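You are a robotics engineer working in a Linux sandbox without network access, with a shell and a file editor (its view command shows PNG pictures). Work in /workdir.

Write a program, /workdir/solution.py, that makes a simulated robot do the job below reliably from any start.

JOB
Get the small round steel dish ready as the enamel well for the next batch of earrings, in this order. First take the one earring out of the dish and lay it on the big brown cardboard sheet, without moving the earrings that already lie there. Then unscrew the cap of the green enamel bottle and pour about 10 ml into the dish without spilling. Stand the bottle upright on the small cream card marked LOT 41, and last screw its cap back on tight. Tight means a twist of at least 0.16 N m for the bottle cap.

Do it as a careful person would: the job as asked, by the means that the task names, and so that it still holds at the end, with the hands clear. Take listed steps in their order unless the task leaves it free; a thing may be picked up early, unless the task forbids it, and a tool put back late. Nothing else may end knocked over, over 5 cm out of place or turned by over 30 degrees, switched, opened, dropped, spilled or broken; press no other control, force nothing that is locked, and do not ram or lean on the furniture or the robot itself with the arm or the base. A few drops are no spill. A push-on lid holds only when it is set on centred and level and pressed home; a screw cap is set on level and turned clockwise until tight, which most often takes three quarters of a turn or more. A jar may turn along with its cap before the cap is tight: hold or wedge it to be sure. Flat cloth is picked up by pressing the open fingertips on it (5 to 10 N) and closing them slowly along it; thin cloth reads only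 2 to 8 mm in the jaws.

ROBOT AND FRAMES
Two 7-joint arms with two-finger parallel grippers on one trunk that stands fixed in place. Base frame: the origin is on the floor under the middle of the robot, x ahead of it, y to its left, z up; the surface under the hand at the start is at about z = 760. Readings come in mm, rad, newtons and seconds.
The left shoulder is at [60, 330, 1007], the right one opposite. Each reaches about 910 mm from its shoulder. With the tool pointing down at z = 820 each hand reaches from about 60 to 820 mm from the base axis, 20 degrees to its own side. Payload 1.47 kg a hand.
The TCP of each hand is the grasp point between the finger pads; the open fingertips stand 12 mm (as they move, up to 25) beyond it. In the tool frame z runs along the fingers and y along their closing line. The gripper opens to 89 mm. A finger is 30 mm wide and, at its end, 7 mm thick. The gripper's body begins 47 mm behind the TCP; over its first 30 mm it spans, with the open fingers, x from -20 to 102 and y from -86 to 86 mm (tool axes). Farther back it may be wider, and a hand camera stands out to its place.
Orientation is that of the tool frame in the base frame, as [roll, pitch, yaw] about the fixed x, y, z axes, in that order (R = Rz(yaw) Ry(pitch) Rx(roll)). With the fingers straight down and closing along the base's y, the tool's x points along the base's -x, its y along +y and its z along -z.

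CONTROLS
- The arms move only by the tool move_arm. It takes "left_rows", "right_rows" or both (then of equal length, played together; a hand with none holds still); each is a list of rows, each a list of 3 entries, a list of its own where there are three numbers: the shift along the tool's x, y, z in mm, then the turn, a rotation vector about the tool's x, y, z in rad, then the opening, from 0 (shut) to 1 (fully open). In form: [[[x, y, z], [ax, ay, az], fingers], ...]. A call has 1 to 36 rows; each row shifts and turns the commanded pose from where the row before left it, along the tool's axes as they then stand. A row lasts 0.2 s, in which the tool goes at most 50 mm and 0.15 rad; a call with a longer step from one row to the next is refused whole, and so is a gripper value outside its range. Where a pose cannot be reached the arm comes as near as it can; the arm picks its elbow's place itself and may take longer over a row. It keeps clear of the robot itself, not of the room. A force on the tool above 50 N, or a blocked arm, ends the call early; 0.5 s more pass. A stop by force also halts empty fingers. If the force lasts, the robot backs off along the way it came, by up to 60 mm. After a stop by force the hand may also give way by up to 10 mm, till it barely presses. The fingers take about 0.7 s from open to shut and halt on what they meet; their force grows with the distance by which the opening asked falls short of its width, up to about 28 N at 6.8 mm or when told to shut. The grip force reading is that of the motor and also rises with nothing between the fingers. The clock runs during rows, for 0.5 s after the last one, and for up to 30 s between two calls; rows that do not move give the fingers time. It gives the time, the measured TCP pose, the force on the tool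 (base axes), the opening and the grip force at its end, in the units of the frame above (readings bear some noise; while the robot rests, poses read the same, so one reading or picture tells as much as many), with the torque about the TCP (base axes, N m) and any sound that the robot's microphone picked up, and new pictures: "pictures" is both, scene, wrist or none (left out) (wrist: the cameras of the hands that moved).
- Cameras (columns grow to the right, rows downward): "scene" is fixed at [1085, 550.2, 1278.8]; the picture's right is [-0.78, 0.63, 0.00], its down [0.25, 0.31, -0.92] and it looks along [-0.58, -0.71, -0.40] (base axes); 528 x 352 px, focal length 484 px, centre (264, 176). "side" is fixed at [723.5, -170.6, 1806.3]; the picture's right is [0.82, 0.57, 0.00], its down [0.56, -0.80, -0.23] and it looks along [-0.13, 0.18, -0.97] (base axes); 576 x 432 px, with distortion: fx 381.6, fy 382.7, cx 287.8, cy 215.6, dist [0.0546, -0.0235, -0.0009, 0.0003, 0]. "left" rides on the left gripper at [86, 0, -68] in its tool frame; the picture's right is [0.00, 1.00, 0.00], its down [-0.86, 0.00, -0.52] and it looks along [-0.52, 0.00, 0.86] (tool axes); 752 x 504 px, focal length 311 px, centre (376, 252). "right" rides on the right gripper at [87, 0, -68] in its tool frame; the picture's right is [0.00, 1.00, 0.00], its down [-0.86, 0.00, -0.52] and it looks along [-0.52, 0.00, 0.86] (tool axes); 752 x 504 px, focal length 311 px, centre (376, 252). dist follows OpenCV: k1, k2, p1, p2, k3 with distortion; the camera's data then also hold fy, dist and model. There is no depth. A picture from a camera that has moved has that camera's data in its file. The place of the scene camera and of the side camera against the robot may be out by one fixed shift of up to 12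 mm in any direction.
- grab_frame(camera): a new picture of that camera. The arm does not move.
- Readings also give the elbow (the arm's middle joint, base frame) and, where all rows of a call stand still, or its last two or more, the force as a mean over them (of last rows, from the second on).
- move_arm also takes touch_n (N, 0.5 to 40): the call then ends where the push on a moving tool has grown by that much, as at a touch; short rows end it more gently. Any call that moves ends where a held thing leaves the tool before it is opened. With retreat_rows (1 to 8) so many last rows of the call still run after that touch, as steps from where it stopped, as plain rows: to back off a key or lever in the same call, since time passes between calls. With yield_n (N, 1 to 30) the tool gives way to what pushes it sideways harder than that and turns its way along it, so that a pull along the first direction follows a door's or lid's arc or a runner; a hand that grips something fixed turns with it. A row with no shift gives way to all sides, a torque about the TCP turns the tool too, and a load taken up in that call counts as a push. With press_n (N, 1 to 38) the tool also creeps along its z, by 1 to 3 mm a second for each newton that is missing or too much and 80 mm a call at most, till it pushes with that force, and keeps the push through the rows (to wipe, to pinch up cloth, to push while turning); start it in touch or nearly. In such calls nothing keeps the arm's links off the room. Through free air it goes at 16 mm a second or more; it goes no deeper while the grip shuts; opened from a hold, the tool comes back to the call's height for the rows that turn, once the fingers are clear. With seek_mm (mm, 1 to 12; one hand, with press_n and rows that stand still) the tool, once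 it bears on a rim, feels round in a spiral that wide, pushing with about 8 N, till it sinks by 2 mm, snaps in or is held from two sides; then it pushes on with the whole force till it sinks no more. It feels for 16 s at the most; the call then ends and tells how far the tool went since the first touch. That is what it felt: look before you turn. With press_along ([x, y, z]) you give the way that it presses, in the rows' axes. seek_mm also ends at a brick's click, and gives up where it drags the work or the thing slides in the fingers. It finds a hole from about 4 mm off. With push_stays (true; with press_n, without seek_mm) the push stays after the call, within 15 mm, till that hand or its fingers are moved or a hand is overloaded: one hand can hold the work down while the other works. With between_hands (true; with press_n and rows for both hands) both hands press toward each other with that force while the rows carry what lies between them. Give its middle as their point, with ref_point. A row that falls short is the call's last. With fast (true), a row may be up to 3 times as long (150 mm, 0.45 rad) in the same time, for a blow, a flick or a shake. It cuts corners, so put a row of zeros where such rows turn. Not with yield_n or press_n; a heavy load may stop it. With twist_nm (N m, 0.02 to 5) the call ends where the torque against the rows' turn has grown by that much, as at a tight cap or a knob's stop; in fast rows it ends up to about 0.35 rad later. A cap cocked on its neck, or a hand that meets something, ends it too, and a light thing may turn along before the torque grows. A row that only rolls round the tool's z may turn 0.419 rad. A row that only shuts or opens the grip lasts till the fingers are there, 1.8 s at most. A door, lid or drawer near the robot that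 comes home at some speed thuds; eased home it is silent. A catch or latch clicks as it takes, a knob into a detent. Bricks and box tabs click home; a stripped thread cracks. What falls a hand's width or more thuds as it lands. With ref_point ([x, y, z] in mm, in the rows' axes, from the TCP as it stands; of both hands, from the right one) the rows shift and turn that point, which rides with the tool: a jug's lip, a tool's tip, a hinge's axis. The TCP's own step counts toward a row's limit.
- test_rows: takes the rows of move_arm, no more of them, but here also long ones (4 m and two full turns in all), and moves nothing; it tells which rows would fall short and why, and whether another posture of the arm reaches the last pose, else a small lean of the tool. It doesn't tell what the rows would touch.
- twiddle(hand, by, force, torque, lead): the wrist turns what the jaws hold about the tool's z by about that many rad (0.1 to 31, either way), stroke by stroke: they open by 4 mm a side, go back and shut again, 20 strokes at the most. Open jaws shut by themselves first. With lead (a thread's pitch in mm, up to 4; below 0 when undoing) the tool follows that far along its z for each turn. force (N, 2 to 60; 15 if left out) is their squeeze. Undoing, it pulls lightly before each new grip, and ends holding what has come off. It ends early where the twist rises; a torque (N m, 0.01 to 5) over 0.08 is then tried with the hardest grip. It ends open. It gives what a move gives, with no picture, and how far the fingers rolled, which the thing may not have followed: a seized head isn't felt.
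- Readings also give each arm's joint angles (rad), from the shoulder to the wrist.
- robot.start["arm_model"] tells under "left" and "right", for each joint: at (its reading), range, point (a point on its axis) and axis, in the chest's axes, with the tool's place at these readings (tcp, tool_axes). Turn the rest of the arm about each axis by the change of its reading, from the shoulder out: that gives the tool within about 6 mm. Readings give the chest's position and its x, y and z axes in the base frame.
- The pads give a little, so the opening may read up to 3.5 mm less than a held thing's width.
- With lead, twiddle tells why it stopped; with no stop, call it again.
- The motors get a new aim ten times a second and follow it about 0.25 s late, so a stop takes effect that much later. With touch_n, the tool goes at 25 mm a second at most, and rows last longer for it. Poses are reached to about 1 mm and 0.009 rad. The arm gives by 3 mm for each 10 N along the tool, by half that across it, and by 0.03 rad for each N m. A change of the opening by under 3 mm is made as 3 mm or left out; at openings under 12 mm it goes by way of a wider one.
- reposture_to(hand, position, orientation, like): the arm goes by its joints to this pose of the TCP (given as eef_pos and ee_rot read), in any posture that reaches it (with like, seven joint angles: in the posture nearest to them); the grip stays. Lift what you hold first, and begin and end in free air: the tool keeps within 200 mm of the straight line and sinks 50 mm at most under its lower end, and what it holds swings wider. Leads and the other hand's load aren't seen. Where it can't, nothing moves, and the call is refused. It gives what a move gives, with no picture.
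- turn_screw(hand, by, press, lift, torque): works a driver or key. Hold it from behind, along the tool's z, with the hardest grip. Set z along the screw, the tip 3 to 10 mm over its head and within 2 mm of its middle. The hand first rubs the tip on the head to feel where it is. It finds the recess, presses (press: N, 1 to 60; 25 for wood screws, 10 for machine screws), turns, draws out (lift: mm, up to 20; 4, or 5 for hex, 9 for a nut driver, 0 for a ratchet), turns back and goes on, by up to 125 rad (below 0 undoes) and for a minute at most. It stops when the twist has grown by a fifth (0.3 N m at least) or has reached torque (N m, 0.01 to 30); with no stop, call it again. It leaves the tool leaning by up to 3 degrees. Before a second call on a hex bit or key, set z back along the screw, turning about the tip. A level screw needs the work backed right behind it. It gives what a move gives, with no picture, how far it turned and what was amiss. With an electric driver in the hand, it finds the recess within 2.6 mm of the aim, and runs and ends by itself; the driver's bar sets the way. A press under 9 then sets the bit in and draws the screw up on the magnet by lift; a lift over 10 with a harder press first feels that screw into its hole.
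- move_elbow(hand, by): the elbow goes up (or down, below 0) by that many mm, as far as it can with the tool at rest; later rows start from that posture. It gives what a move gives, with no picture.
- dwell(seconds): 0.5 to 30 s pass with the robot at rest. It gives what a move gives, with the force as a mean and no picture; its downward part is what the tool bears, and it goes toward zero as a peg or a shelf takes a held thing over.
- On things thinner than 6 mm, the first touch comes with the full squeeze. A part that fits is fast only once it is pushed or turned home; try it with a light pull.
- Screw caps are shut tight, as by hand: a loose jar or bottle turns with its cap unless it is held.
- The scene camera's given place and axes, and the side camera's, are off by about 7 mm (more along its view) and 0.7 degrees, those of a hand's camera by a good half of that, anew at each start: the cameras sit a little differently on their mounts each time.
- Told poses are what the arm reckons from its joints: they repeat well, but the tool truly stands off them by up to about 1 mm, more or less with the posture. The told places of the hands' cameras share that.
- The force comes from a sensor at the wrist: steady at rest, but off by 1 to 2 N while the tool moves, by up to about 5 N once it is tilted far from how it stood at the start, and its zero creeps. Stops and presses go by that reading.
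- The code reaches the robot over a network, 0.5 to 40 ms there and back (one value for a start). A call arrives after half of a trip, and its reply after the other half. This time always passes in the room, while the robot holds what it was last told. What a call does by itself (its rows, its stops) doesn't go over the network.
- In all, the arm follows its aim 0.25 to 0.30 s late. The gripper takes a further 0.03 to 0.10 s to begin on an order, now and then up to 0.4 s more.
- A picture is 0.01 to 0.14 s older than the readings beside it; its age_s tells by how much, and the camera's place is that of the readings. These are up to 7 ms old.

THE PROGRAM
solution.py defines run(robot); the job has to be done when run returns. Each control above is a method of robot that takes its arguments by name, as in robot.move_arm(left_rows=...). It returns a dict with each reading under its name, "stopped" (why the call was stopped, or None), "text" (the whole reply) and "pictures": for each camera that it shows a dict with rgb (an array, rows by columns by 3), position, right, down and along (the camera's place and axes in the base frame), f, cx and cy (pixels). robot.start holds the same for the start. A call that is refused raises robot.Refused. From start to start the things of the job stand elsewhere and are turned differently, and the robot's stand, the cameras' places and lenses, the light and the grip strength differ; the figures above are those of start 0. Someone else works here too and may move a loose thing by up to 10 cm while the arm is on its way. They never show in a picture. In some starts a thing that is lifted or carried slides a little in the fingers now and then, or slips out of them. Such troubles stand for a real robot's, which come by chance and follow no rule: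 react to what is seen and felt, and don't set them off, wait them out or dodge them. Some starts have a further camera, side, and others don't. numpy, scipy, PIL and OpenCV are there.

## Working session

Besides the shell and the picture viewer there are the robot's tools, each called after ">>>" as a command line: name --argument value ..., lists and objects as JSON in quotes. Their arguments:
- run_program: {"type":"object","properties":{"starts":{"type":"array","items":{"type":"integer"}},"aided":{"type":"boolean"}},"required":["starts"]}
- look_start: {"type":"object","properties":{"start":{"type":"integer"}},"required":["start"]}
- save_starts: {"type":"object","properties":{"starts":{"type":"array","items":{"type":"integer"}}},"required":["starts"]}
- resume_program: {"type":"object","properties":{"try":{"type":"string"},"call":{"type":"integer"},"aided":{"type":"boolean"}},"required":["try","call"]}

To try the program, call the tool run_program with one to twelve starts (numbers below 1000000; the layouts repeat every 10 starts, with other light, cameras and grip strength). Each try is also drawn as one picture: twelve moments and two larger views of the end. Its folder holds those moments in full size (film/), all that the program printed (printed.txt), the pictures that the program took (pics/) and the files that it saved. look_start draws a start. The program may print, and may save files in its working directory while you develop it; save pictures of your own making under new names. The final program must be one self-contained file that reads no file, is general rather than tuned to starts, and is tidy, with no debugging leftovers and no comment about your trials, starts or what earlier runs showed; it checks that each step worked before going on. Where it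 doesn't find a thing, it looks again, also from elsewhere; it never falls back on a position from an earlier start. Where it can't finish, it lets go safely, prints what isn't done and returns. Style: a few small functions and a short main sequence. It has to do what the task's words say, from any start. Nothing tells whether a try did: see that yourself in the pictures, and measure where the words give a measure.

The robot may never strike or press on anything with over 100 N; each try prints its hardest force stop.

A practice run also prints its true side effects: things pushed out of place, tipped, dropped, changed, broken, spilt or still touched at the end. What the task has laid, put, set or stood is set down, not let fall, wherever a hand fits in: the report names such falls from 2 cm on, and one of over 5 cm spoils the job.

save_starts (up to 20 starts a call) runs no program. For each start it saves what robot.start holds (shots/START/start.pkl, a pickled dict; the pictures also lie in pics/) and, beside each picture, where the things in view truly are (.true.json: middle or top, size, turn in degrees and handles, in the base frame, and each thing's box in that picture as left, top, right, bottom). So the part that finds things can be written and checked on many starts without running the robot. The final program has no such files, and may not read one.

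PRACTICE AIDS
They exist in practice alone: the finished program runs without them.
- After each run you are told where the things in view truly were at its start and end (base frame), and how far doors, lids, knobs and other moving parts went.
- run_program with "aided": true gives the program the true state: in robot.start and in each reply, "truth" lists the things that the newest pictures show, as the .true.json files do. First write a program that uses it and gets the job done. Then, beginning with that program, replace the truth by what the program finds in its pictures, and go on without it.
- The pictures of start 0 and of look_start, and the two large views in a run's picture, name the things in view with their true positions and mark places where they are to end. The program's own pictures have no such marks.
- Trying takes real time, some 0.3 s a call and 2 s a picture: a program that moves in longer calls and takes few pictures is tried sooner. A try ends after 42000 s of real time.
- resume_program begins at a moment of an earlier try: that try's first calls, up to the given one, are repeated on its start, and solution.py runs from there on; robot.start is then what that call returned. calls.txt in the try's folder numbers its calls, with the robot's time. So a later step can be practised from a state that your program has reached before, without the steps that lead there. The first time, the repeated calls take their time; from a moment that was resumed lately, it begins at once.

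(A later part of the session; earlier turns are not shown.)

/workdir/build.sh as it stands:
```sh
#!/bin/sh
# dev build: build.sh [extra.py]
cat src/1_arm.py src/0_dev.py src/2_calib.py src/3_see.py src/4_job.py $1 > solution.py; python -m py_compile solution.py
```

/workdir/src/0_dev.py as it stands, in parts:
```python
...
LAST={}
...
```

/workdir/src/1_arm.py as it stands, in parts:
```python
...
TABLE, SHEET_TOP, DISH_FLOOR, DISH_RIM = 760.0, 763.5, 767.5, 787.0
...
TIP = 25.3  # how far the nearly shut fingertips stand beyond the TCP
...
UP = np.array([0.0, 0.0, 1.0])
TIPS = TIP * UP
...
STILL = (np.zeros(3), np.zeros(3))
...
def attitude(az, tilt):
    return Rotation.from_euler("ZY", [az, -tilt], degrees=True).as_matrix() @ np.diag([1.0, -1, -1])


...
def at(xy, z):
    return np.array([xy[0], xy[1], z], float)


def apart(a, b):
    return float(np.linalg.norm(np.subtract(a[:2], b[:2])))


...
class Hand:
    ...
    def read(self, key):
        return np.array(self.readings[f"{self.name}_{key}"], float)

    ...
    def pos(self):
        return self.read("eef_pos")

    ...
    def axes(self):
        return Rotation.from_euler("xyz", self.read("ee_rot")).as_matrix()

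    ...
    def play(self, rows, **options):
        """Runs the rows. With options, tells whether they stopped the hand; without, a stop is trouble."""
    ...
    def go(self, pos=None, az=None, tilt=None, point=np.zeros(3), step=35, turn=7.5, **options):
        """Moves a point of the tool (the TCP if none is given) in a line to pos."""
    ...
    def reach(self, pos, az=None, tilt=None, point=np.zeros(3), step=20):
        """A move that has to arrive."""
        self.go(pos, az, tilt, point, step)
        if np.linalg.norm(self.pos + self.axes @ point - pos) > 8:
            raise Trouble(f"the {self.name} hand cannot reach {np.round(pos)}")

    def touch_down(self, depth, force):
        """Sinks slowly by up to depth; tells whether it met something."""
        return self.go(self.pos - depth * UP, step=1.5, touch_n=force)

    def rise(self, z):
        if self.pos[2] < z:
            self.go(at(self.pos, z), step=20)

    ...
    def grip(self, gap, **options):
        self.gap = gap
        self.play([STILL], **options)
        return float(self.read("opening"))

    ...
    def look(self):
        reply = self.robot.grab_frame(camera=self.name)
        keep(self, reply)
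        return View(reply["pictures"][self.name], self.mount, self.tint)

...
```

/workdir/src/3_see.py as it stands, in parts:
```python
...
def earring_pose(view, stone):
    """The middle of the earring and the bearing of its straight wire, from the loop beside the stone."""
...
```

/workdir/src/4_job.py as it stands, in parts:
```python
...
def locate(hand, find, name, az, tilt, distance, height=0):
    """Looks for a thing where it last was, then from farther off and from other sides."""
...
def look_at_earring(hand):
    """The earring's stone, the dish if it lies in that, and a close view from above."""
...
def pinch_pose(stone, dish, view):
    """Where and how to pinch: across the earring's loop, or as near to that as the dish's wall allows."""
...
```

```bash
cd /workdir; for f in e12 e14 e17 e18; do echo "=== $f"; cat $f.py | head -60; done
```

```text
=== e12
def tr(name):
    c=[x for x in LAST['truth'] or [] if x['name']==name];return c[0] if c else None
def out(*a):
    with open('res.txt','a') as f: print(*a,file=f)
VARS=[('A',90,4,0,22),('B',90,12,0,22),('C',25,4,0,24),('D',45,4,0,24),('E',10,4,0,24),('G',90,4,11,22),('H',25,10,0,24)]
def trials(left,right,where):
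    h=right;h.gap=24
    where["dish"] = locate(right, find_dish, "dish", where["dish"], 45, 15, 220)
    where["earring"] = at(where["dish"], DISH_FLOOR + 2.5)
    k0=int(abs(h.mount[0])*1000)
    for n in range(14):
        name,alpha,press,shut,gap=VARS[(n+k0)%len(VARS)]
        h.gap=gap
        stone,floor,view=look_at_earring(h,where);e0=tr('green earring');d=np.array(tr('steel dish')['centre'])
        middle,az=earring_pose(view,stone);flip=LAST['flip']
        off=apart(e0['centre'],d)
        haz=(az+flip*(alpha-90)+60)%180-60
        if off>3: middle=middle+(d-middle)*[1,1,0]*min(1,3/off)
        h.rise(835);h.reach(at(middle,820),haz,0)
        h.go(at(middle, floor + TIP + 8), step=5, touch_n=2.5);h.touch_down(16,1.5)
        h.play([STILL]*3,press_n=press);z0=h.pos[2]
        h.gap=shut;stop=h.play([STILL],press_n=press);why=(h.readings['stopped'] or '')[-200:][22:75];z1=h.pos[2];o1=h.read('opening')
        h.go(at(h.pos,815),step=10,twist_nm=5);h.go(at(d,815),20,0,twist_nm=5)
        h.look();e=tr('green earring');d=np.array(tr('steel dish')['centre'])
        rel=None if e is None else ((np.array(e['centre'])-h.pos)@h.axes).round(1).tolist()
        out(name,f"tilt0 {e0['tilt']} off {off:.0f} z0 {z0:.1f} jack {z1-z0:.1f} open {o1} {h.read('opening')} rel {rel} tilt {e and e['tilt']}",'HELD' if e and e['centre'][2]>780 else 'MISS',why)
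        if e is None or e['centre'][2]>780:
            h.go(at(d-[0,0,0],floor+TIP+12),step=5,touch_n=2.5);h.touch_down(20,1);h.go(h.pos+2*UP);h.grip(22,twist_nm=5)
        else: h.grip(22)
        where['earring']=at(d,770)
STEPS=(STEPS[0],('t',trials))
=== e14
def tr(name):
    c=[x for x in LAST['truth'] or [] if x['name']==name];return c[0] if c else None
def out(*a):
    with open('res.txt','a') as f: print(*a,file=f)
VARS=[('P',90,4),('Q',14,4),('R',0,4),('T',90,1.5),('U',90,0),('S',14,8)]
def trials(left,right,where):
    h=right;h.gap=24
    where["dish"] = locate(right, find_dish, "dish", where["dish"], 45, 15, 220);home=where['dish']
    where["earring"] = at(where["dish"], DISH_FLOOR + 2.5)
    k=int(abs(h.mount[0])*1000)
    for n in range(36):
        h.gap=24
        view=h.look_at(where['earring'],20,15,145);e0=tr('green earring');d=np.array(tr('steel dish')['centre'])
        if e0 is None or apart(e0['centre'],d)>41 or e0['centre'][2]>790: out('z lost',e0);return
        off=apart(e0['centre'],d);where['earring']=at(d,770)
        stone=find_stone(view,at(d,770),60,0.02)
        middle,az=earring_pose(view,stone);flip=LAST['flip']
        flat=min(e0['tilt'],180-e0['tilt'])<20
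        if off>7 or not flat:
            c=np.array(e0['centre']);b=np.degrees(np.arctan2(*(c-d)[1::-1]))
            h.gap=0;h.reach(at(c,820),(b+90+60)%180-60,0);h.go(at(c,floor+TIP+24),step=5,touch_n=2.5);h.touch_down(30,1.5);z=h.pos[2]
            h.go(at(d,h.pos[2]),step=3,press_n=2);h.go(at(h.pos,820),twist_nm=5);h.gap=24
            h.look_at(where['earring'],20,15,145);e=tr('green earring');d1=np.array(tr('steel dish')['centre'])
            out('d',f"t0 {e0['tilt']} off {off:.0f} z {z:.1f} -> off {e and round(apart(e['centre'],d1))} t {e and e['tilt']} dish {apart(d,d1):.0f}")
            continue
        name,alpha,press=VARS[k%len(VARS)];k+=1
        haz=(az+flip*(alpha-90)+60)%180-60

        h.rise(835);h.reach(at(middle,820),haz,0)
        h.go(at(middle, floor + TIP + 8), step=5, touch_n=2.5);h.touch_down(16,1.5)
        h.play([STILL]*3,press_n=press or 1.5);z0=h.pos[2]
        if not press: h.go(h.pos+1.5*UP)
        h.gap=0;stop=h.play([STILL],**(dict(press_n=press) if press else dict(twist_nm=5)));why=(h.readings['stopped'] or '')[-200:][30:75];z1=h.pos[2];o1=h.read('opening')
        h.go(at(h.pos,815),step=10,twist_nm=5)
        h.look();e=tr('green earring');d1=np.array(tr('steel dish')['centre'])
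        rel=None if e is None else ((np.array(e['centre'])-h.pos)@h.axes).round().tolist()
        out(name,f"t0 {e0['tilt']} off {off:.0f} z0 {z0:.1f} jack {z1-z0:.1f} open {h.read('opening')} rel {rel} t {e and e['tilt']} dish {apart(d,d1):.0f}",'HELD' if e is None or e['centre'][2]>780 else 'MISS',why)
        d=d1
        if e is None or e['centre'][2]>780:
            h.go(at(d,815),(haz+70+60)%180-60,twist_nm=5)
            h.go(at(d,floor+TIP+12),step=5,touch_n=2.5);h.touch_down(20,1);h.go(h.pos+2*UP);h.grip(16,twist_nm=5)
            if e is None or min(e['tilt'],180-e['tilt'])>60:
                h.go(h.pos+6*UP);h.go(h.pos+11*h.axes[:,1],step=4,twist_nm=5)
        else: h.grip(22)
        h.go(at(h.pos,830),twist_nm=5)
        where['earring']=at(d,770)
floor=DISH_FLOOR
STEPS=(STEPS[0],('t',trials))
=== e17
def trials(left,h):
    rng=np.random.default_rng(int(abs(h.mount[0])*1000))
    h.where["dish"] = dish = locate(h, find_dish, "dish", 45, 15, 220)
    h.where["earring"] = at(dish, DISH_FLOOR + 2.5)
    for n in range(9):
        line=[]
        for t in range(7):
            h.rise(835);h.gap=24
            try: s=look_at_earring(h)
            except Trouble as e: out(n,*line,'LOST',e,tr('green earring'));return
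            e0,d0=tr('green earring'),np.array(tr('steel dish')['centre'])
            spot,az=pinch_pose(*s);best=earring_pose(s[2],s[0])[1]
            line.append(f"[off {apart(e0['centre'],d0):.0f} t{e0['tilt']} z{e0['centre'][2]:.0f} dev {az-best}]")
            try: pinch_earring(h,*s);line.append('HELD');break
            except Trouble as e: line.append(str(e)[4:24]+(' SPIKE' if 'force' in (h.readings['stopped'] or '') else ''))
        out(n,*line,'dish',round(apart(d0,dish)))
        if not h.holds: continue
        d=find_dish(h.look_at(at(d0,770),20,15,160),d0,70);d=d0 if d is None else d
        b=rng.uniform(0,360);r=rng.uniform(15,22)
        h.go(at(d,830),(b+90+80)%180-80,0,twist_nm=5)
        h.go(at(d+r*heading(b),DISH_FLOOR+TIP+rng.uniform(9,16)),step=5,touch_n=2.5);h.grip(14,twist_nm=5);h.go(at(h.pos,830),twist_nm=5)
        h.where['earring']=at(d,770)
STEPS=(STEPS[0],('t',trials))
=== e18
def drop(h,d,home,rng):
    s=find_dish(h.look_at(at(d,770),20,15,160),d,70);d=d if s is None else s
    b=np.degrees(np.arctan2(*(home-d+rng.normal(0,8,3))[1::-1]))
    h.go(at(d,830),(b+90+80)%180-80,0,twist_nm=5)
    h.go(at(d+rng.uniform(24,28)*heading(b),DISH_FLOOR+TIP+21),step=5,touch_n=2.5);h.grip(12,twist_nm=5);h.go(at(h.pos,830),twist_nm=5)
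    h.where['earring']=at(d,770)
VARS=[(14,4,22),(13,1.5,22),(16,5,24),(12,0,20)]
def trials(left,h):
    rng=np.random.default_rng(int(abs(h.mount[0])*1000));k=int(rng.integers(4))
    h.where["dish"] = home = locate(h, find_dish, "dish", 45, 15, 220)
    h.where["earring"] = at(home, DISH_FLOOR + 2.5)
    for n in range(20):
        h.gap=24;h.go(at(h.pos,835),twist_nm=5)
        try: stone,d,view=look_at_earring(h)
        except Trouble as e: out(n,'LOST',e,tr('green earring'));return
        if d is None: out('out of dish');return
        e0,d0=tr('green earring'),np.array(tr('steel dish')['centre']);off=apart(e0['centre'],d0)
        m,best=earring_pose(view,stone)
        if off<23.5:
            try: pinch_earring(h,stone,d,view);out('N',f"t{e0['tilt']} off {off:.0f} HELD");drop(h,d,home,rng)
            except Trouble as e: out('N',f"t{e0['tilt']} off {off:.0f}",str(e)[:40])
            continue
        o,z,gap=VARS[k%4];k+=1
        b=np.degrees(np.arctan2(*(m-d)[1::-1]));spot=at(d+o*heading(b),DISH_FLOOR)
        h.gap=gap;h.go(at(spot,830),(b+80)%180-80,0,twist_nm=5)
        met=h.go(spot+TIPS+8*UP,step=5,touch_n=2.5) or h.go(spot+TIPS+(z or -4)*UP,step=1.5,touch_n=1.5)
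        z0=h.tips[2]-DISH_FLOOR
        h.cargo='earring';h.grip(0,twist_nm=5);o1=h.read('opening');h.go(at(h.pos,815),step=10,twist_nm=5)
        h.look();e=tr('green earring');d1=np.array(tr('steel dish')['centre']);held=e is None or e['centre'][2]>782
        out((o,z,gap),f"t{e0['tilt']} off {off:.0f} est {apart(m,d):.0f} stone {apart(stone,d):.0f} met {met} z {z0:.1f} open {o1}>{h.read('opening')} dish {apart(d0,d1):.0f}",'HELD' if held else f"MISS off {apart(e['centre'],d1):.0f} t{e['tilt']}")
        if held:
            drop(h,d1,home,rng)
        h.where['earring']=at(d1,770)
STEPS=(STEPS[0],('t',trials))
```

```bash
cd /workdir; cat > e29.py <<'EOF'


def tr(name):
    c=[x for x in LAST['truth'] or [] if x['name']==name];return c[0] if c else None
def out(*a):
    with open('res.txt','a') as f: print(*a,file=f)
O=dict(twist_nm=5)
VAR=[-3,-1,1,3,7]
def trials(left,h):
    rng=np.random.default_rng(int(abs(h.mount[0])*1e6))
    h.where["dish"] = dish = locate(h, find_dish, "dish", 45, 15, 220);home=dish
    h.where["earring"] = at(dish, DISH_FLOOR + 2.5);h.gap=24
    order=list(rng.permutation(VAR))*3
    for n,v in enumerate(order):
        stone,dish,view=look_at_earring(h);e0=tr('green earring');d0=tr('steel dish')
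        if dish is None or e0['centre'][2]>776: out('END',e0);return
        spot,az=pinch_pose(stone,dish,view);mid=earring_pose(view,stone)[0]
        h.rise(835);h.reach(at(spot,825),(az+80)%180-80,0)
        h.go(spot + TIPS + 6 * UP, step=5, touch_n=2.5)
        w=np.sign((mid-stone)@h.axes[:,1])   # wire side along tool y
        a=np.radians(v)*w                    # +x turn takes +y toward +z (down)
        h.play([(np.array([0,TIP*np.sin(a),0]),np.array([a,0,0]))]);m0=h.read('moment')@h.axes[:,0]
        h.play([(h.axes.T@(-1.5*UP),np.zeros(3))]*9,touch_n=1.5)
        h.play([STILL]*3,press_n=4);z0=h.pos[2];seq=[];m=(h.read('moment')@h.axes[:,0]-m0)*w;roll=-np.degrees(h.axes[2,1])*w
        for g in (15,11.5,8,4.5):
            h.gap=g;h.play([STILL],press_n=4);s=h.readings['stopped'] or ''
            seq.append(f"{h.read('opening')}/{h.pos[2]-z0:.1f}/{h.read('finger_force'):.0f}"+('!SPIKE' if 'force on the tool' in s else '!' if s else ''))
        h.go(at(h.pos,810),step=10,**O);o1=h.read('opening');f1=h.read('finger_force')
        h.look();e=tr('green earring');d=tr('steel dish')
        rel=None if e is None else ((np.array(e['centre'])-h.tips)@h.axes).round(0).tolist()
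        held=e is None or e['centre'][2]>776
        out(f"{v:+d}",n,'HELD' if held else 'MISS',f"t0 {e0['tilt']} off {apart(e0['centre'],d0['centre']):.0f} roll {roll:.1f} M {m:.2f} |",*seq,f"| {o1} f {f1} rel {rel} t {e and e['tilt']} drift {d and round(apart(d['centre'],d0['centre']))}")
        if held:
            dish=at(d['centre'],DISH_RIM) if d else dish
            naz=rng.uniform(-60,80);shift=np.zeros(3) if rel is None else attitude(naz,0)@(np.array(rel)*[1,1,0])
            h.go(at(dish-shift*0.8,DISH_FLOOR+12),naz,0,TIPS,step=10,**O);h.touch_down(20,1);h.go(h.pos+2*UP)
        h.grip(24,**O)
        h.where['earring']=at(dish,770)
    h.rise(850)
STEPS=(STEPS[0],('t',trials))
EOF
./build.sh e29.py
```

```text
(no output)
```

>>> run_program --starts '[110,111,113,118,105]' --aided true

```text
start 110: the program ran to its end; ended at 417 s after 371 calls; force stops 0; side effects: none; picture: runs/050_start110/film.png
truly, at the start (base frame, mm): green earring middle [590.0, -61.0, 769.0], turned 90.0 degrees; cardboard sheet middle [758.0, -184.0, 762.0], turned 90.0 degrees; green enamel bottle middle [639.0, 145.0, 806.0], turned -72.0 degrees; steel dish middle [590.0, -60.0, 774.0], turned 90.0 degrees; lot card middle [480.0, 20.0, 760.0], turned 90.0 degrees; bottle cap middle [515.0, 330.0, 852.0], turned 90.0 degrees; bottle cap middle [570.0, 275.0, 852.0], turned 90.0 degrees; black enamel bottle middle [515.0, 330.0, 808.0], turned 90.0 degrees; bottle cap middle [575.0, 385.0, 852.0], turned 90.0 degrees; bottle cap middle [510.0, 450.0, 864.0], turned -90.0 degrees; yellow enamel bottle middle [570.0, 275.0, 808.0], turned 90.0 degrees; bottle cap middle [639.0, 145.0, 848.0], turned -72.0 degrees; white enamel bottle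 middle [575.0, 385.0, 808.0], turned 90.0 degrees; hardener bottle middle [510.0, 450.0, 814.0], turned -90.0 degrees; spray button middle [685.0, 86.0, 861.0], slid to -0.0 (shut 0.0, open 5.0); thinner spray bottle middle [685.0, 86.0, 805.0], turned 30.0 degrees
truly, at the end (base frame, mm): green earring middle [623.0, -58.0, 773.0], turned 129.0 degrees; cardboard sheet middle [758.0, -184.0, 762.0], turned 90.0 degrees; green enamel bottle middle [639.0, 145.0, 806.0], turned -72.0 degrees; steel dish middle [618.0, -57.0, 774.0], turned 95.0 degrees; lot card middle [480.0, 20.0, 760.0], turned 90.0 degrees; red earring middle [713.0, -25.0, 772.0], turned -55.0 degrees; red earring middle [712.0, -34.0, 768.0], turned -22.0 degrees; red earring middle [713.0, -35.0, 762.0], turned -101.0 degrees; red earring middle [715.0, -26.0, 769.0], turned -87.0 degrees; red earring middle [712.0, -23.0, 762.0], turned 94.0 degrees; red earring middle [726.0, -39.0, 771.0], turned 82.0 degrees; red earring middle [716.0, -27.0, 764.0], turned -7.0 degrees; red earring middle [717.0, -12.0, 765.0], turned 136.0 degrees; red earring middle [722.0, -35.0, 766.0], turned -50.0 degrees; red earring middle [726.0, -18.0, 770.0], turned -125.0 degrees; red earring middle [726.0, -34.0, 769.0], turned 25.0 degrees
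truly, parts that move: spray button slides from 0 (shut) to 5 (open) mm: -0 at the start, -0 to -0 on the way, -0 at the end
Done.

start 111: the program ran to its end; ended at 379 s after 344 calls; force stops 1, the hardest at 50 N; side effects: none; picture: runs/050_start111/film.png
truly, at the start (base frame, mm): green earring middle [640.0, -60.0, 769.0], turned 90.0 degrees; cardboard sheet middle [808.0, -183.0, 762.0], turned 90.0 degrees; green enamel bottle middle [718.0, 210.0, 806.0], turned 7.0 degrees; steel dish middle [640.0, -60.0, 774.0], turned 90.0 degrees; lot card middle [532.0, 69.0, 760.0], turned -114.0 degrees; bottle cap middle [565.0, 330.0, 852.0], turned 90.0 degrees; bottle cap middle [620.0, 275.0, 852.0], turned 90.0 degrees; black enamel bottle middle [565.0, 330.0, 808.0], turned 90.0 degrees; bottle cap middle [560.0, 450.0, 864.0], turned -90.0 degrees; yellow enamel bottle middle [620.0, 275.0, 808.0], turned 90.0 degrees; bottle cap middle [625.0, 385.0, 852.0], turned 90.0 degrees; hardener bottle middle [560.0, 450.0, 814.0], turned -90.0 degrees; white enamel bottle middle [625.0, 385.0, 808.0], turned 90.0 degrees; bottle cap middle [718.0, 210.0, 848.0], turned 7.0 degrees; spray button middle [735.0, 87.0, 861.0], slid to -0.0 (shut 0.0, open 5.0); wooden stirrer middle [565.0, 547.0, 828.0], turned 90.0 degrees
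truly, at the end (base frame, mm): green earring middle [693.0, -44.0, 773.0], turned -149.0 degrees; cardboard sheet middle [808.0, -183.0, 762.0], turned 90.0 degrees; green enamel bottle middle [718.0, 210.0, 806.0], turned 7.0 degrees; steel dish middle [673.0, -33.0, 774.0], turned 90.0 degrees; lot card middle [532.0, 69.0, 760.0], turned -114.0 degrees; red earring middle [763.0, -24.0, 772.0], turned -55.0 degrees; red earring middle [762.0, -33.0, 768.0], turned -22.0 degrees; red earring middle [765.0, -25.0, 769.0], turned -87.0 degrees; red earring middle [763.0, -34.0, 762.0], turned -101.0 degrees; red earring middle [762.0, -23.0, 762.0], turned 94.0 degrees; red earring middle [767.0, -12.0, 765.0], turned 136.0 degrees; red earring middle [766.0, -26.0, 764.0], turned -7.0 degrees; red earring middle [776.0, -38.0, 771.0], turned 82.0 degrees; red earring middle [776.0, -17.0, 770.0], turned -125.0 degrees; red earring middle [772.0, -35.0, 766.0], turned -49.0 degrees; red earring middle [781.0, -17.0, 767.0], turned 179.0 degrees
truly, parts that move: spray button slides from 0 (shut) to 5 (open) mm: -0 at the start, -0 to -0 on the way, -0 at the end
Done.

start 113: the program ran to its end; ended at 391 s after 341 calls; force stops 0; side effects: none; picture: runs/050_start113/film.png
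truly, at the start (base frame, mm): green earring middle [640.0, -110.0, 769.0], turned 90.0 degrees; cardboard sheet middle [808.0, -233.0, 762.0], turned 90.0 degrees; green enamel bottle middle [875.0, 190.0, 806.0], turned -125.0 degrees; steel dish middle [640.0, -110.0, 774.0], turned 90.0 degrees; lot card middle [530.0, -30.0, 760.0], turned 90.0 degrees; bottle cap middle [565.0, 280.0, 852.0], turned 90.0 degrees; bottle cap middle [620.0, 225.0, 852.0], turned 90.0 degrees; black enamel bottle middle [565.0, 280.0, 808.0], turned 90.0 degrees; bottle cap middle [560.0, 400.0, 864.0], turned -90.0 degrees; yellow enamel bottle middle [620.0, 225.0, 808.0], turned 90.0 degrees; bottle cap middle [625.0, 335.0, 852.0], turned 90.0 degrees; white enamel bottle middle [625.0, 335.0, 808.0], turned 90.0 degrees; hardener bottle middle [560.0, 400.0, 814.0], turned -90.0 degrees; spray button middle [735.0, 37.0, 861.0], slid to -0.0 (shut 0.0, open 5.0); wooden stirrer middle [565.0, 497.0, 828.0], turned 90.0 degrees; mixing cup middle [735.0, 270.0, 786.0], turned 90.0 degrees
truly, at the end (base frame, mm): green earring middle [613.0, -75.0, 773.0], turned -97.0 degrees; cardboard sheet middle [808.0, -233.0, 762.0], turned 90.0 degrees; green enamel bottle middle [875.0, 190.0, 806.0], turned -125.0 degrees; steel dish middle [623.0, -101.0, 774.0], turned 83.0 degrees; lot card middle [530.0, -30.0, 760.0], turned 90.0 degrees; red earring middle [763.0, -74.0, 772.0], turned -55.0 degrees; red earring middle [762.0, -83.0, 768.0], turned -22.0 degrees; red earring middle [763.0, -84.0, 762.0], turned -101.0 degrees; red earring middle [765.0, -75.0, 769.0], turned -87.0 degrees; red earring middle [762.0, -73.0, 762.0], turned 94.0 degrees; red earring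 middle [767.0, -62.0, 765.0], turned 136.0 degrees; red earring middle [766.0, -76.0, 764.0], turned -7.0 degrees; red earring middle [776.0, -88.0, 771.0], turned 82.0 degrees; spray button middle [735.0, 37.0, 861.0], slid to -0.0 (shut 0.0, open 5.0); red earring middle [772.0, -85.0, 766.0], turned -49.0 degrees; red earring middle [776.0, -67.0, 770.0], turned -125.0 degrees
truly, parts that move: spray button slides from 0 (shut) to 5 (open) mm: -0 at the start, -0 to -0 on the way, -0 at the end
Done.

start 118: the program ran to its end; ended at 219 s after 184 calls; force stops 0; side effects: none; picture: runs/050_start118/film.png
truly, at the start (base frame, mm): green earring middle [590.0, -60.0, 769.0], turned 90.0 degrees; cardboard sheet middle [758.0, -183.0, 762.0], turned 90.0 degrees; green enamel bottle middle [587.0, 220.0, 806.0], turned 35.0 degrees; steel dish middle [590.0, -60.0, 774.0], turned 90.0 degrees; lot card middle [480.0, 20.0, 760.0], turned 90.0 degrees; bottle cap middle [515.0, 330.0, 852.0], turned 90.0 degrees; bottle cap middle [570.0, 275.0, 852.0], turned 90.0 degrees; bottle cap middle [587.0, 220.0, 848.0], turned 35.0 degrees; black enamel bottle middle [515.0, 330.0, 808.0], turned 90.0 degrees; bottle cap middle [510.0, 450.0, 864.0], turned -90.0 degrees; bottle cap middle [575.0, 385.0, 852.0], turned 90.0 degrees; yellow enamel bottle middle [570.0, 275.0, 808.0], turned 90.0 degrees; white enamel bottle middle [575.0, 385.0, 808.0], turned 90.0 degrees; hardener bottle middle [510.0, 450.0, 814.0], turned -90.0 degrees; spray button middle [685.0, 87.0, 861.0], slid to -0.0 (shut 0.0, open 5.0); red earring middle [713.0, -24.0, 772.0], turned -55.0 degrees
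truly, at the end (base frame, mm): green earring middle [618.0, -46.0, 769.0], turned -144.0 degrees; cardboard sheet middle [758.0, -183.0, 762.0], turned 90.0 degrees; green enamel bottle middle [587.0, 220.0, 806.0], turned 35.0 degrees; steel dish middle [603.0, -50.0, 774.0], turned 87.0 degrees; lot card middle [480.0, 20.0, 760.0], turned 90.0 degrees; spray button middle [685.0, 87.0, 861.0], slid to -0.0 (shut 0.0, open 5.0); bottle cap middle [515.0, 330.0, 852.0], turned 90.0 degrees; red earring middle [713.0, -24.0, 772.0], turned -55.0 degrees; red earring middle [712.0, -33.0, 768.0], turned -22.0 degrees; red earring middle [715.0, -25.0, 769.0], turned -87.0 degrees; thinner spray bottle middle [685.0, 87.0, 805.0], turned 30.0 degrees; red earring middle [713.0, -34.0, 762.0], turned -101.0 degrees; red earring middle [726.0, -38.0, 771.0], turned 82.0 degrees; red earring middle [712.0, -23.0, 762.0], turned 94.0 degrees; red earring middle [726.0, -17.0, 770.0], turned -125.0 degrees; red earring middle [716.0, -26.0, 764.0], turned -7.0 degrees
truly, parts that move: spray button slides from 0 (shut) to 5 (open) mm: -0 at the start, -0 to -0 on the way, -0 at the end
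Not done: t (stopped in row 1 (right hand): the held thing left the tool; the commanded pose is now the measured one).

start 105: the program ran to its end; ended at 388 s after 353 calls; force stops 0; side effects: none; picture: runs/050_start105/film.png
truly, at the start (base frame, mm): green earring middle [590.0, -110.0, 769.0], turned 90.0 degrees; cardboard sheet middle [758.0, -233.0, 762.0], turned 90.0 degrees; green enamel bottle middle [887.0, 88.0, 806.0], turned 13.0 degrees; steel dish middle [590.0, -110.0, 774.0], turned 90.0 degrees; lot card middle [471.0, 8.0, 760.0], turned -178.0 degrees; bottle cap middle [570.0, 225.0, 852.0], turned 90.0 degrees; bottle cap middle [515.0, 280.0, 852.0], turned 90.0 degrees; yellow enamel bottle middle [570.0, 225.0, 808.0], turned 90.0 degrees; black enamel bottle middle [515.0, 280.0, 808.0], turned 90.0 degrees; bottle cap middle [575.0, 335.0, 852.0], turned 90.0 degrees; bottle cap middle [510.0, 400.0, 864.0], turned -90.0 degrees; spray button middle [685.0, 37.0, 861.0], slid to -0.0 (shut 0.0, open 5.0); white enamel bottle middle [575.0, 335.0, 808.0], turned 90.0 degrees; hardener bottle middle [510.0, 400.0, 814.0], turned -90.0 degrees; thinner spray bottle middle [685.0, 37.0, 805.0], turned 30.0 degrees; bottle cap middle [742.0, 75.0, 837.0], turned 90.0 degrees
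truly, at the end (base frame, mm): green earring middle [632.0, -110.0, 773.0], turned 38.0 degrees; cardboard sheet middle [758.0, -233.0, 762.0], turned 90.0 degrees; green enamel bottle middle [887.0, 88.0, 806.0], turned 13.0 degrees; steel dish middle [613.0, -109.0, 774.0], turned 78.0 degrees; lot card middle [471.0, 8.0, 760.0], turned -178.0 degrees; red earring middle [713.0, -74.0, 772.0], turned -55.0 degrees; red earring middle [712.0, -83.0, 768.0], turned -22.0 degrees; red earring middle [713.0, -84.0, 762.0], turned -101.0 degrees; red earring middle [715.0, -75.0, 769.0], turned -87.0 degrees; red earring middle [712.0, -73.0, 762.0], turned 94.0 degrees; red earring middle [716.0, -76.0, 764.0], turned -7.0 degrees; red earring middle [726.0, -88.0, 771.0], turned 82.0 degrees; red earring middle [717.0, -62.0, 765.0], turned 136.0 degrees; red earring middle [722.0, -85.0, 766.0], turned -49.0 degrees; red earring middle [726.0, -67.0, 770.0], turned -125.0 degrees; red earring middle [726.0, -84.0, 769.0], turned 25.0 degrees
truly, parts that move: spray button slides from 0 (shut) to 5 (open) mm: -0 at the start, -0 to -0 on the way, -0 at the end
Done.
```

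```bash
cd /workdir; for d in runs/050_*; do sed "s/^/${d#runs/050_start} /" $d/res.txt; done | sort -s -k2,2g
```

```text
105 -3 0 HELD t0 14 off 0 roll -2.6 M 0.00 | 14.8/-0.1/0 12.0/-0.3/0 6.7/1.0/8 5.3/2.3/23 | 4.8 f 22.6 rel [-1.0, 4.0, -0.0] t 33 drift 1
105 -3 5 HELD t0 14 off 5 roll -2.8 M 0.08 | 14.8/0.0/0 11.2/0.1/0 6.4/0.9/7 4.8/1.8/26 | 4.8 f 26.1 rel [0.0, 4.0, -0.0] t 31 drift 1
105 -3 10 HELD t0 166 off 2 roll -2.8 M 0.02 | 15.1/0.0/0 11.2/-0.1/0 6.7/0.8/7 4.8/2.1/24 | 4.8 f 24.0 rel [-1.0, -4.0, 1.0] t 149 drift 2
110 -3 0 HELD t0 14 off 1 roll -2.6 M 0.04 | 14.7/-0.2/0 12.0/-0.2/0 6.0/1.1/8 4.8/2.1/26 | 4.8 f 26.3 rel [0.0, 5.0, -0.0] t 32 drift 1
110 -3 5 HELD t0 53 off 21 roll -2.9 M 0.02 | 14.7/0.0/0 11.5/-0.1/0 7.6/-0.3/0 6.0/-0.5/28 | 6.0 f 27.5 rel [10.0, 0.0, -7.0] t 76 drift 6
110 -3 10 HELD t0 53 off 4 roll -2.8 M 0.13 | 14.7/-0.1/1 12.0/-0.3/0 8.1/-0.6/0 6.4/-0.8/27 | 6.0 f 27.1 rel [1.0, 1.0, -8.0] t 80 drift 7
111 -3 1 HELD t0 14 off 2 roll -2.8 M 0.18 | 14.7/0.0/0 11.9/0.1/0 5.2/1.5/8 4.9/2.0/26 | 4.5 f 26.6 rel [-1.0, 4.0, 2.0] t 30 drift 2
111 -3 6 HELD t0 14 off 19 roll -2.6 M 0.08 | 14.7/-0.1/0 11.9/-0.1/0 8.4/1.2/9 8.4/1.4/22 | 6.6 f 18.3 rel [11.0, 2.0, -2.0] t 58 drift 6
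111 -3 11 MISS t0 14 off 21 roll -2.6 M 0.04 | 15.0/-0.1/0 11.2/-0.3/0 8.0/0.1/1 3.5/-0.4/0 | 3.5 f 0.0 rel [19.0, -5.0, 11.0] t 32 drift 6
113 -3 0 HELD t0 14 off 0 roll -2.8 M 0.09 | 14.9/-0.4/0 12.1/-0.5/0 6.5/0.9/6 4.7/1.8/24 | 4.7 f 24.7 rel [-0.0, 5.0, 0.0] t 31 drift 4
113 -3 5 MISS t0 14 off 13 roll -2.8 M 0.06 | 14.9/0.0/0 12.1/0.0/0 4.7/1.8/11 4.3/1.8/26 | 4.0 f 0.1 rel [2.0, -4.0, 11.0] t 14 drift 2
113 -3 10 MISS t0 69 off 28 roll -2.4 M 0.03 | 15.2/0.1/0 11.2/-0.1/0 7.8/-0.4/0 4.7/-0.6/0 | 4.7 f 0.0 rel [-20.0, 6.0, 9.0] t 59 drift 10
118 -3 3 HELD t0 14 off 2 roll -2.9 M -0.00 | 15.2/-0.1/0 10.8/-0.1/0 5.5/1.3/9 5.3/2.0/26 | 4.8 f 25.8 rel [0.0, 4.0, 0.0] t 34 drift 3
105 -1 3 MISS t0 14 off 21 roll -0.9 M 0.05 | 15.1/0.3/0 11.5/0.8/2! 8.4/1.3/0 4.5/0.6/0 | 4.5 f 0.0 rel [13.0, 7.0, 14.0] t 14 drift 6
105 -1 8 MISS t0 166 off 8 roll -1.1 M 0.10 | 15.1/0.0/0 12.0/-0.1/2 7.3/1.6/5 3.6/5.1/0! | 3.9 f 0.0 rel [-3.0, -7.0, 15.0] t 166 drift 3
105 -1 13 HELD t0 90 off 5 roll -0.7 M 0.12 | 14.8/0.2/0 12.0/0.1/1 8.1/-0.1/0 6.4/-0.3/26 | 6.4 f 26.8 rel [-2.0, 1.0, -7.0] t 84 drift 10
110 -1 2 HELD t0 14 off 3 roll -0.5 M 0.21 | 15.2/0.1/0 12.0/0.0/2 7.6/1.4/4 4.8/3.0/18 | 4.8 f 18.7 rel [-1.0, 4.0, 0.0] t 30 drift 2
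110 -1 7 HELD t0 90 off 1 roll -0.5 M 0.15 | 14.0/0.0/0 11.3/-0.2/0 6.9/-0.4/0 6.0/-0.5/26 | 6.0 f 25.9 rel [0.0, -1.0, -8.0] t 101 drift 9
110 -1 12 HELD t0 90 off 1 roll -0.8 M 0.08 | 14.0/0.3/0 11.3/0.2/0 8.5/0.2/0 6.4/-0.1/26 | 6.4 f 23.0 rel [1.0, -1.0, -8.0] t 96 drift 10
111 -1 0 HELD t0 14 off 0 roll -0.5 M 0.07 | 14.7/0.2/0 11.9/0.1/2 7.7/1.5/4 4.9/2.8/18 | 4.9 f 19.4 rel [-2.0, 5.0, 2.0] t 30 drift 1
111 -1 5 MISS t0 14 off 12 roll -1.2 M 0.05 | 14.0/0.2/0 11.5/0.1/1 6.3/1.6/4 3.5/5.2/0!SPIKE | 3.8 f 0.1 rel [-4.0, 13.0, 13.0] t 14 drift 4
111 -1 10 MISS t0 15 off 23 roll -1.1 M 0.06 | 14.7/0.0/1 12.2/-0.1/1 7.3/0.7/0 4.5/0.5/0 | 4.5 f 0.1 rel [15.0, -7.0, 12.0] t 14 drift 6
113 -1 3 HELD t0 127 off 5 roll -0.7 M 0.04 | 14.9/0.0/0 11.2/0.0/0 8.4/-0.2/0 6.5/-0.5/27 | 6.5 f 27.2 rel [2.0, 1.0, -7.0] t 97 drift 9
113 -1 8 MISS t0 53 off 27 roll -1.1 M 0.06 | 14.3/0.1/0 11.5/-0.1/1 7.1/-0.2/0 4.3/-0.4/0 | 4.3 f 0.1 rel [-19.0, -11.0, 9.0] t 53 drift 10
113 -1 13 MISS t0 53 off 28 roll -0.8 M 0.06 | 15.2/0.0/0 11.2/-0.1/0 8.7/-0.2/0 5.6/-0.5/0 | 5.6 f 0.1 rel [-22.0, -9.0, 10.0] t 53 drift 9
118 -1 1 HELD t0 14 off 4 roll -0.9 M 0.05 | 15.2/-0.1/1 11.5/0.1/0 5.5/1.7/7 3.9/2.2/26 | 3.9 f 25.9 rel [-1.0, 5.0, -0.0] t 24 drift 4
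118 -1 6 HELD t0 166 off 15 roll -1.1 M 0.04 | 14.7/0.4/0 11.5/0.3/0 8.5/0.8/3 3.2/2.2/24 | 2.3 f 24.8 rel [5.0, -6.0, -1.0] t 178 drift 4
105 +1 4 HELD t0 14 off 19 roll 0.9 M -0.08 | 14.3/-0.3/0 12.0/-0.4/1 8.1/0.6/0! 3.6/0.4/25 | 3.6 f 25.0 rel [13.0, 5.0, -3.0] t 18 drift 8
105 +1 9 HELD t0 166 off 7 roll 0.6 M -0.08 | 15.1/0.0/1 12.0/-0.2/2 7.6/1.9/6 5.6/3.6/20 | 5.6 f 19.3 rel [-3.0, -3.0, -0.0] t 135 drift 4
105 +1 14 HELD t0 166 off 19 roll 0.8 M -0.08 | 15.1/0.0/1 8.7/1.8/2 7.6/2.1/0! 2.5/3.0/15 | 2.5 f 14.4 rel [10.0, -6.0, -2.0] t 172 drift 5
110 +1 3 HELD t0 14 off 4 roll 0.5 M -0.09 | 15.2/0.1/0 11.5/0.2/1 7.6/1.7/7 5.5/3.6/21 | 5.5 f 20.1 rel [-1.0, 3.0, -1.0] t 46 drift 6
110 +1 8 HELD t0 90 off 1 roll 1.0 M -0.07 | 15.2/0.0/0 11.3/-0.3/0 7.6/-0.5/0 6.4/-0.8/27 | 6.4 f 27.4 rel [-1.0, -1.0, -6.0] t 90 drift 8
110 +1 13 HELD t0 90 off 2 roll 1.1 M -0.07 | 14.7/0.0/0 12.0/0.0/0 8.5/-0.2/0 6.0/-0.3/24 | 6.0 f 25.2 rel [-1.0, -1.0, -7.0] t 98 drift 6
111 +1 4 MISS t0 14 off 2 roll 0.4 M -0.01 | 14.7/-0.2/0 11.5/1.5/0! 8.0/1.7/1 3.8/5.2/0 | 3.8 f 0.1 rel [-3.0, 8.0, 11.0] t 14 drift 3
111 +1 9 MISS t0 14 off 23 roll 0.5 M -0.05 | 15.0/0.1/0 11.2/0.3/0 6.6/0.3/0 4.9/0.4/0 | 4.9 f 0.0 rel [16.0, -6.0, 11.0] t 15 drift 5
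111 +1 14 MISS t0 14 off 17 roll 0.6 M -0.07 | 14.7/0.1/0 11.2/1.0/0! 5.9/3.5/0 0.0/3.9/22 | 3.8 f 0.1 rel [16.0, -5.0, 8.0] t 51 drift 4
113 +1 2 HELD t0 90 off 9 roll 0.8 M -0.04 | 14.9/0.0/0 12.1/-0.1/0 8.1/-0.3/0 5.9/-0.4/27 | 5.9 f 26.7 rel [-2.0, 1.0, -7.0] t 89 drift 8
113 +1 7 MISS t0 53 off 29 roll 0.4 M -0.05 | 14.9/0.3/0 11.5/0.1/0 7.8/0.0/0 4.7/-0.1/1 | 4.7 f 0.0 rel [-20.0, 6.0, 10.0] t 53 drift 9
113 +1 12 MISS t0 53 off 28 roll 1.1 M -0.13 | 13.9/0.0/0 11.5/0.1/1 7.1/-0.1/0 4.0/-0.3/0 | 4.0 f 0.1 rel [-21.0, -14.0, 9.0] t 53 drift 9
118 +1 2 HELD t0 14 off 1 roll 1.1 M -0.09 | 15.2/-0.1/0 8.1/1.5/4 7.6/2.0/2! 5.3/3.5/18 | 5.3 f 18.5 rel [0.0, 4.0, -0.0] t 32 drift 6
105 +3 1 HELD t0 14 off 5 roll 3.0 M -0.11 | 14.8/0.0/0 11.5/0.8/0 8.4/1.0/3 2.5/2.2/24 | 2.5 f 24.9 rel [-1.0, 5.0, -1.0] t 1 drift 4
105 +3 6 MISS t0 14 off 3 roll 3.0 M -0.14 | 15.1/0.3/0 12.0/-0.1/2 7.3/2.0/0! 4.8/1.6/2 | 3.9 f 0.0 rel [0.0, 4.0, 14.0] t 14 drift 6
105 +3 11 MISS t0 166 off 4 roll 2.6 M -0.09 | 14.8/0.0/0 7.3/1.1/4 12.3/1.1/0! 2.5/2.5/24 | 0.0 f 3.8 rel [-2.0, -6.0, 6.0] t 99 drift 4
110 +3 1 HELD t0 14 off 3 roll 3.2 M -0.07 | 14.7/-0.3/0 12.4/-0.3/1 7.1/1.5/7 4.8/2.7/23 | 4.8 f 22.7 rel [-0.0, 4.0, 0.0] t 32 drift 5
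110 +3 6 HELD t0 90 off 0 roll 2.6 M -0.08 | 14.7/-0.1/0 12.0/-0.4/0 8.5/-0.7/0 6.9/-0.9/27 | 6.9 f 26.1 rel [1.0, -1.0, -7.0] t 87 drift 6
110 +3 11 HELD t0 90 off 4 roll 2.4 M -0.05 | 14.7/0.0/0 12.0/-0.1/0 7.6/-0.4/0 6.4/-0.6/26 | 6.4 f 26.7 rel [-2.0, -0.0, -6.0] t 87 drift 7
111 +3 3 HELD t0 14 off 3 roll 3.2 M -0.14 | 15.0/-0.2/0 11.9/-0.3/2 8.0/1.2/5 4.9/3.1/17 | 5.2 f 17.1 rel [1.0, 4.0, 1.0] t 31 drift 6
111 +3 8 MISS t0 14 off 21 roll 2.7 M -0.04 | 15.0/-0.4/0 11.9/1.6/0! 8.0/2.0/0 0.0/4.3/22 | 3.8 f 0.1 rel [15.0, 0.0, 12.0] t 14 drift 5
111 +3 13 HELD t0 36 off 26 roll 2.6 M -0.09 | 14.7/-0.1/0 11.5/-0.3/0 7.7/-0.5/0 0.7/0.4/14 | 0.7 f 14.5 rel [18.0, 2.0, -5.0] t 72 drift 9
113 +3 4 HELD t0 90 off 2 roll 2.7 M -0.03 | 14.9/-0.2/0 11.5/0.2/0 7.8/-0.2/0 6.8/-0.2/26 | 6.8 f 25.5 rel [2.0, 0.0, -7.0] t 97 drift 6
113 +3 9 MISS t0 53 off 28 roll 2.7 M -0.07 | 14.3/-0.2/0 11.2/-0.2/0 8.7/-0.4/0 4.3/-0.7/0 | 4.3 f 0.1 rel [-20.0, 4.0, 8.0] t 69 drift 9
113 +3 14 MISS t0 53 off 28 roll 3.2 M -0.11 | 14.3/-0.3/0 11.5/-0.2/0 7.1/-0.4/0 4.3/-0.9/0 | 4.3 f 0.2 rel [-20.0, -13.0, 10.0] t 53 drift 8
118 +3 0 HELD t0 14 off 0 roll 3.1 M -0.06 | 15.2/-0.2/0 12.4/-0.3/3 4.8/2.5/12 4.4/2.6/26 | 4.4 f 25.9 rel [-1.0, 4.0, -0.0] t 28 drift 7
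118 +3 5 MISS t0 166 off 12 roll 2.9 M -0.06 | 15.2/-0.1/0 12.0/1.0/0! 8.1/1.0/1 4.8/4.6/0 | 4.8 f 0.1 rel [-0.0, -8.0, 12.0] t 166 drift 5
105 +7 2 MISS t0 14 off 12 roll 7.0 M -0.11 | 15.1/-0.5/0 11.5/-0.7/2 8.1/-0.1/0 2.8/0.9/24 | 3.9 f 0.1 rel [0.0, 8.0, 13.0] t 14 drift 4
105 +7 7 MISS t0 14 off 12 roll 7.1 M -0.09 | 14.8/-0.4/0 12.0/-0.8/0 2.8/0.8/11 2.8/0.8/25 | 3.9 f 0.0 rel [-6.0, -7.0, 13.0] t 166 drift 2
105 +7 12 HELD t0 14 off 7 roll 7.3 M -0.04 | 15.1/-0.4/0 13.7/-0.6/16 13.7/-0.6/16 13.7/-0.5/28 | 0.8 f 12.8 rel [-1.0, -1.0, -3.0] t 90 drift 4
110 +7 4 HELD t0 14 off 4 roll 6.9 M -0.00 | 14.7/-0.4/0 12.0/-0.6/1 8.1/0.6/0 2.8/0.9/25 | 2.3 f 24.4 rel [0.0, 5.0, -1.0] t 2 drift 6
110 +7 9 HELD t0 53 off 4 roll 6.8 M -0.10 | 14.7/-0.4/0 12.4/-0.7/1 6.9/-1.2/0 6.0/-1.4/27 | 6.0 f 26.8 rel [-4.0, 1.0, -6.0] t 79 drift 6
110 +7 14 HELD t0 90 off 1 roll 7.1 M -0.10 | 14.7/-0.8/0 12.0/-1.1/0 8.1/-1.3/0 6.4/-1.6/27 | 6.4 f 27.3 rel [-5.0, -0.0, -6.0] t 97 drift 9
111 +7 2 HELD t0 14 off 4 roll 7.0 M -0.14 | 15.0/-0.5/0 11.5/-0.8/2 7.7/0.7/5 4.9/2.3/19 | 4.9 f 19.2 rel [1.0, 4.0, 2.0] t 30 drift 6
111 +7 7 MISS t0 14 off 6 roll 6.4 M -0.03 | 14.7/-0.5/0 11.5/0.0/0 7.3/0.3/0 2.8/1.3/24 | 0.0 f 5.9 rel [-2.0, -11.0, 10.0] t 23 drift 3
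111 +7 12 MISS t0 32 off 26 roll 6.7 M -0.16 | 15.0/-0.5/0 11.2/-0.8/0 8.0/-1.0/0 4.5/-1.3/0 | 4.5 f 0.0 rel [19.0, 6.0, 11.0] t 36 drift 7
113 +7 1 MISS t0 14 off 3 roll 6.9 M -0.11 | 14.9/-0.6/0 13.3/-0.7/18 13.3/-0.8/17 12.7/-0.7/17 | 5.9 f 0.0 rel [-4.0, -3.0, 9.0] t 89 drift 6
113 +7 6 HELD t0 14 off 14 roll 7.0 M -0.12 | 15.2/-0.6/0 12.1/-0.8/2 5.9/0.1/2 2.5/1.1/24 | 2.5 f 24.2 rel [-6.0, -5.0, -0.0] t 2 drift 4
113 +7 11 MISS t0 59 off 29 roll 7.1 M -0.13 | 14.9/-0.4/0 12.1/-0.5/0 8.1/-0.9/0 4.3/-1.2/0 | 4.0 f 0.1 rel [-20.0, -13.0, 10.0] t 53 drift 6
118 +7 4 HELD t0 14 off 2 roll 6.7 M -0.10 | 15.2/-0.4/0 12.0/-0.3/2 6.0/0.6/1 2.8/1.2/24 | 2.3 f 23.5 rel [-1.0, 5.0, -1.0] t 2 drift 6
```

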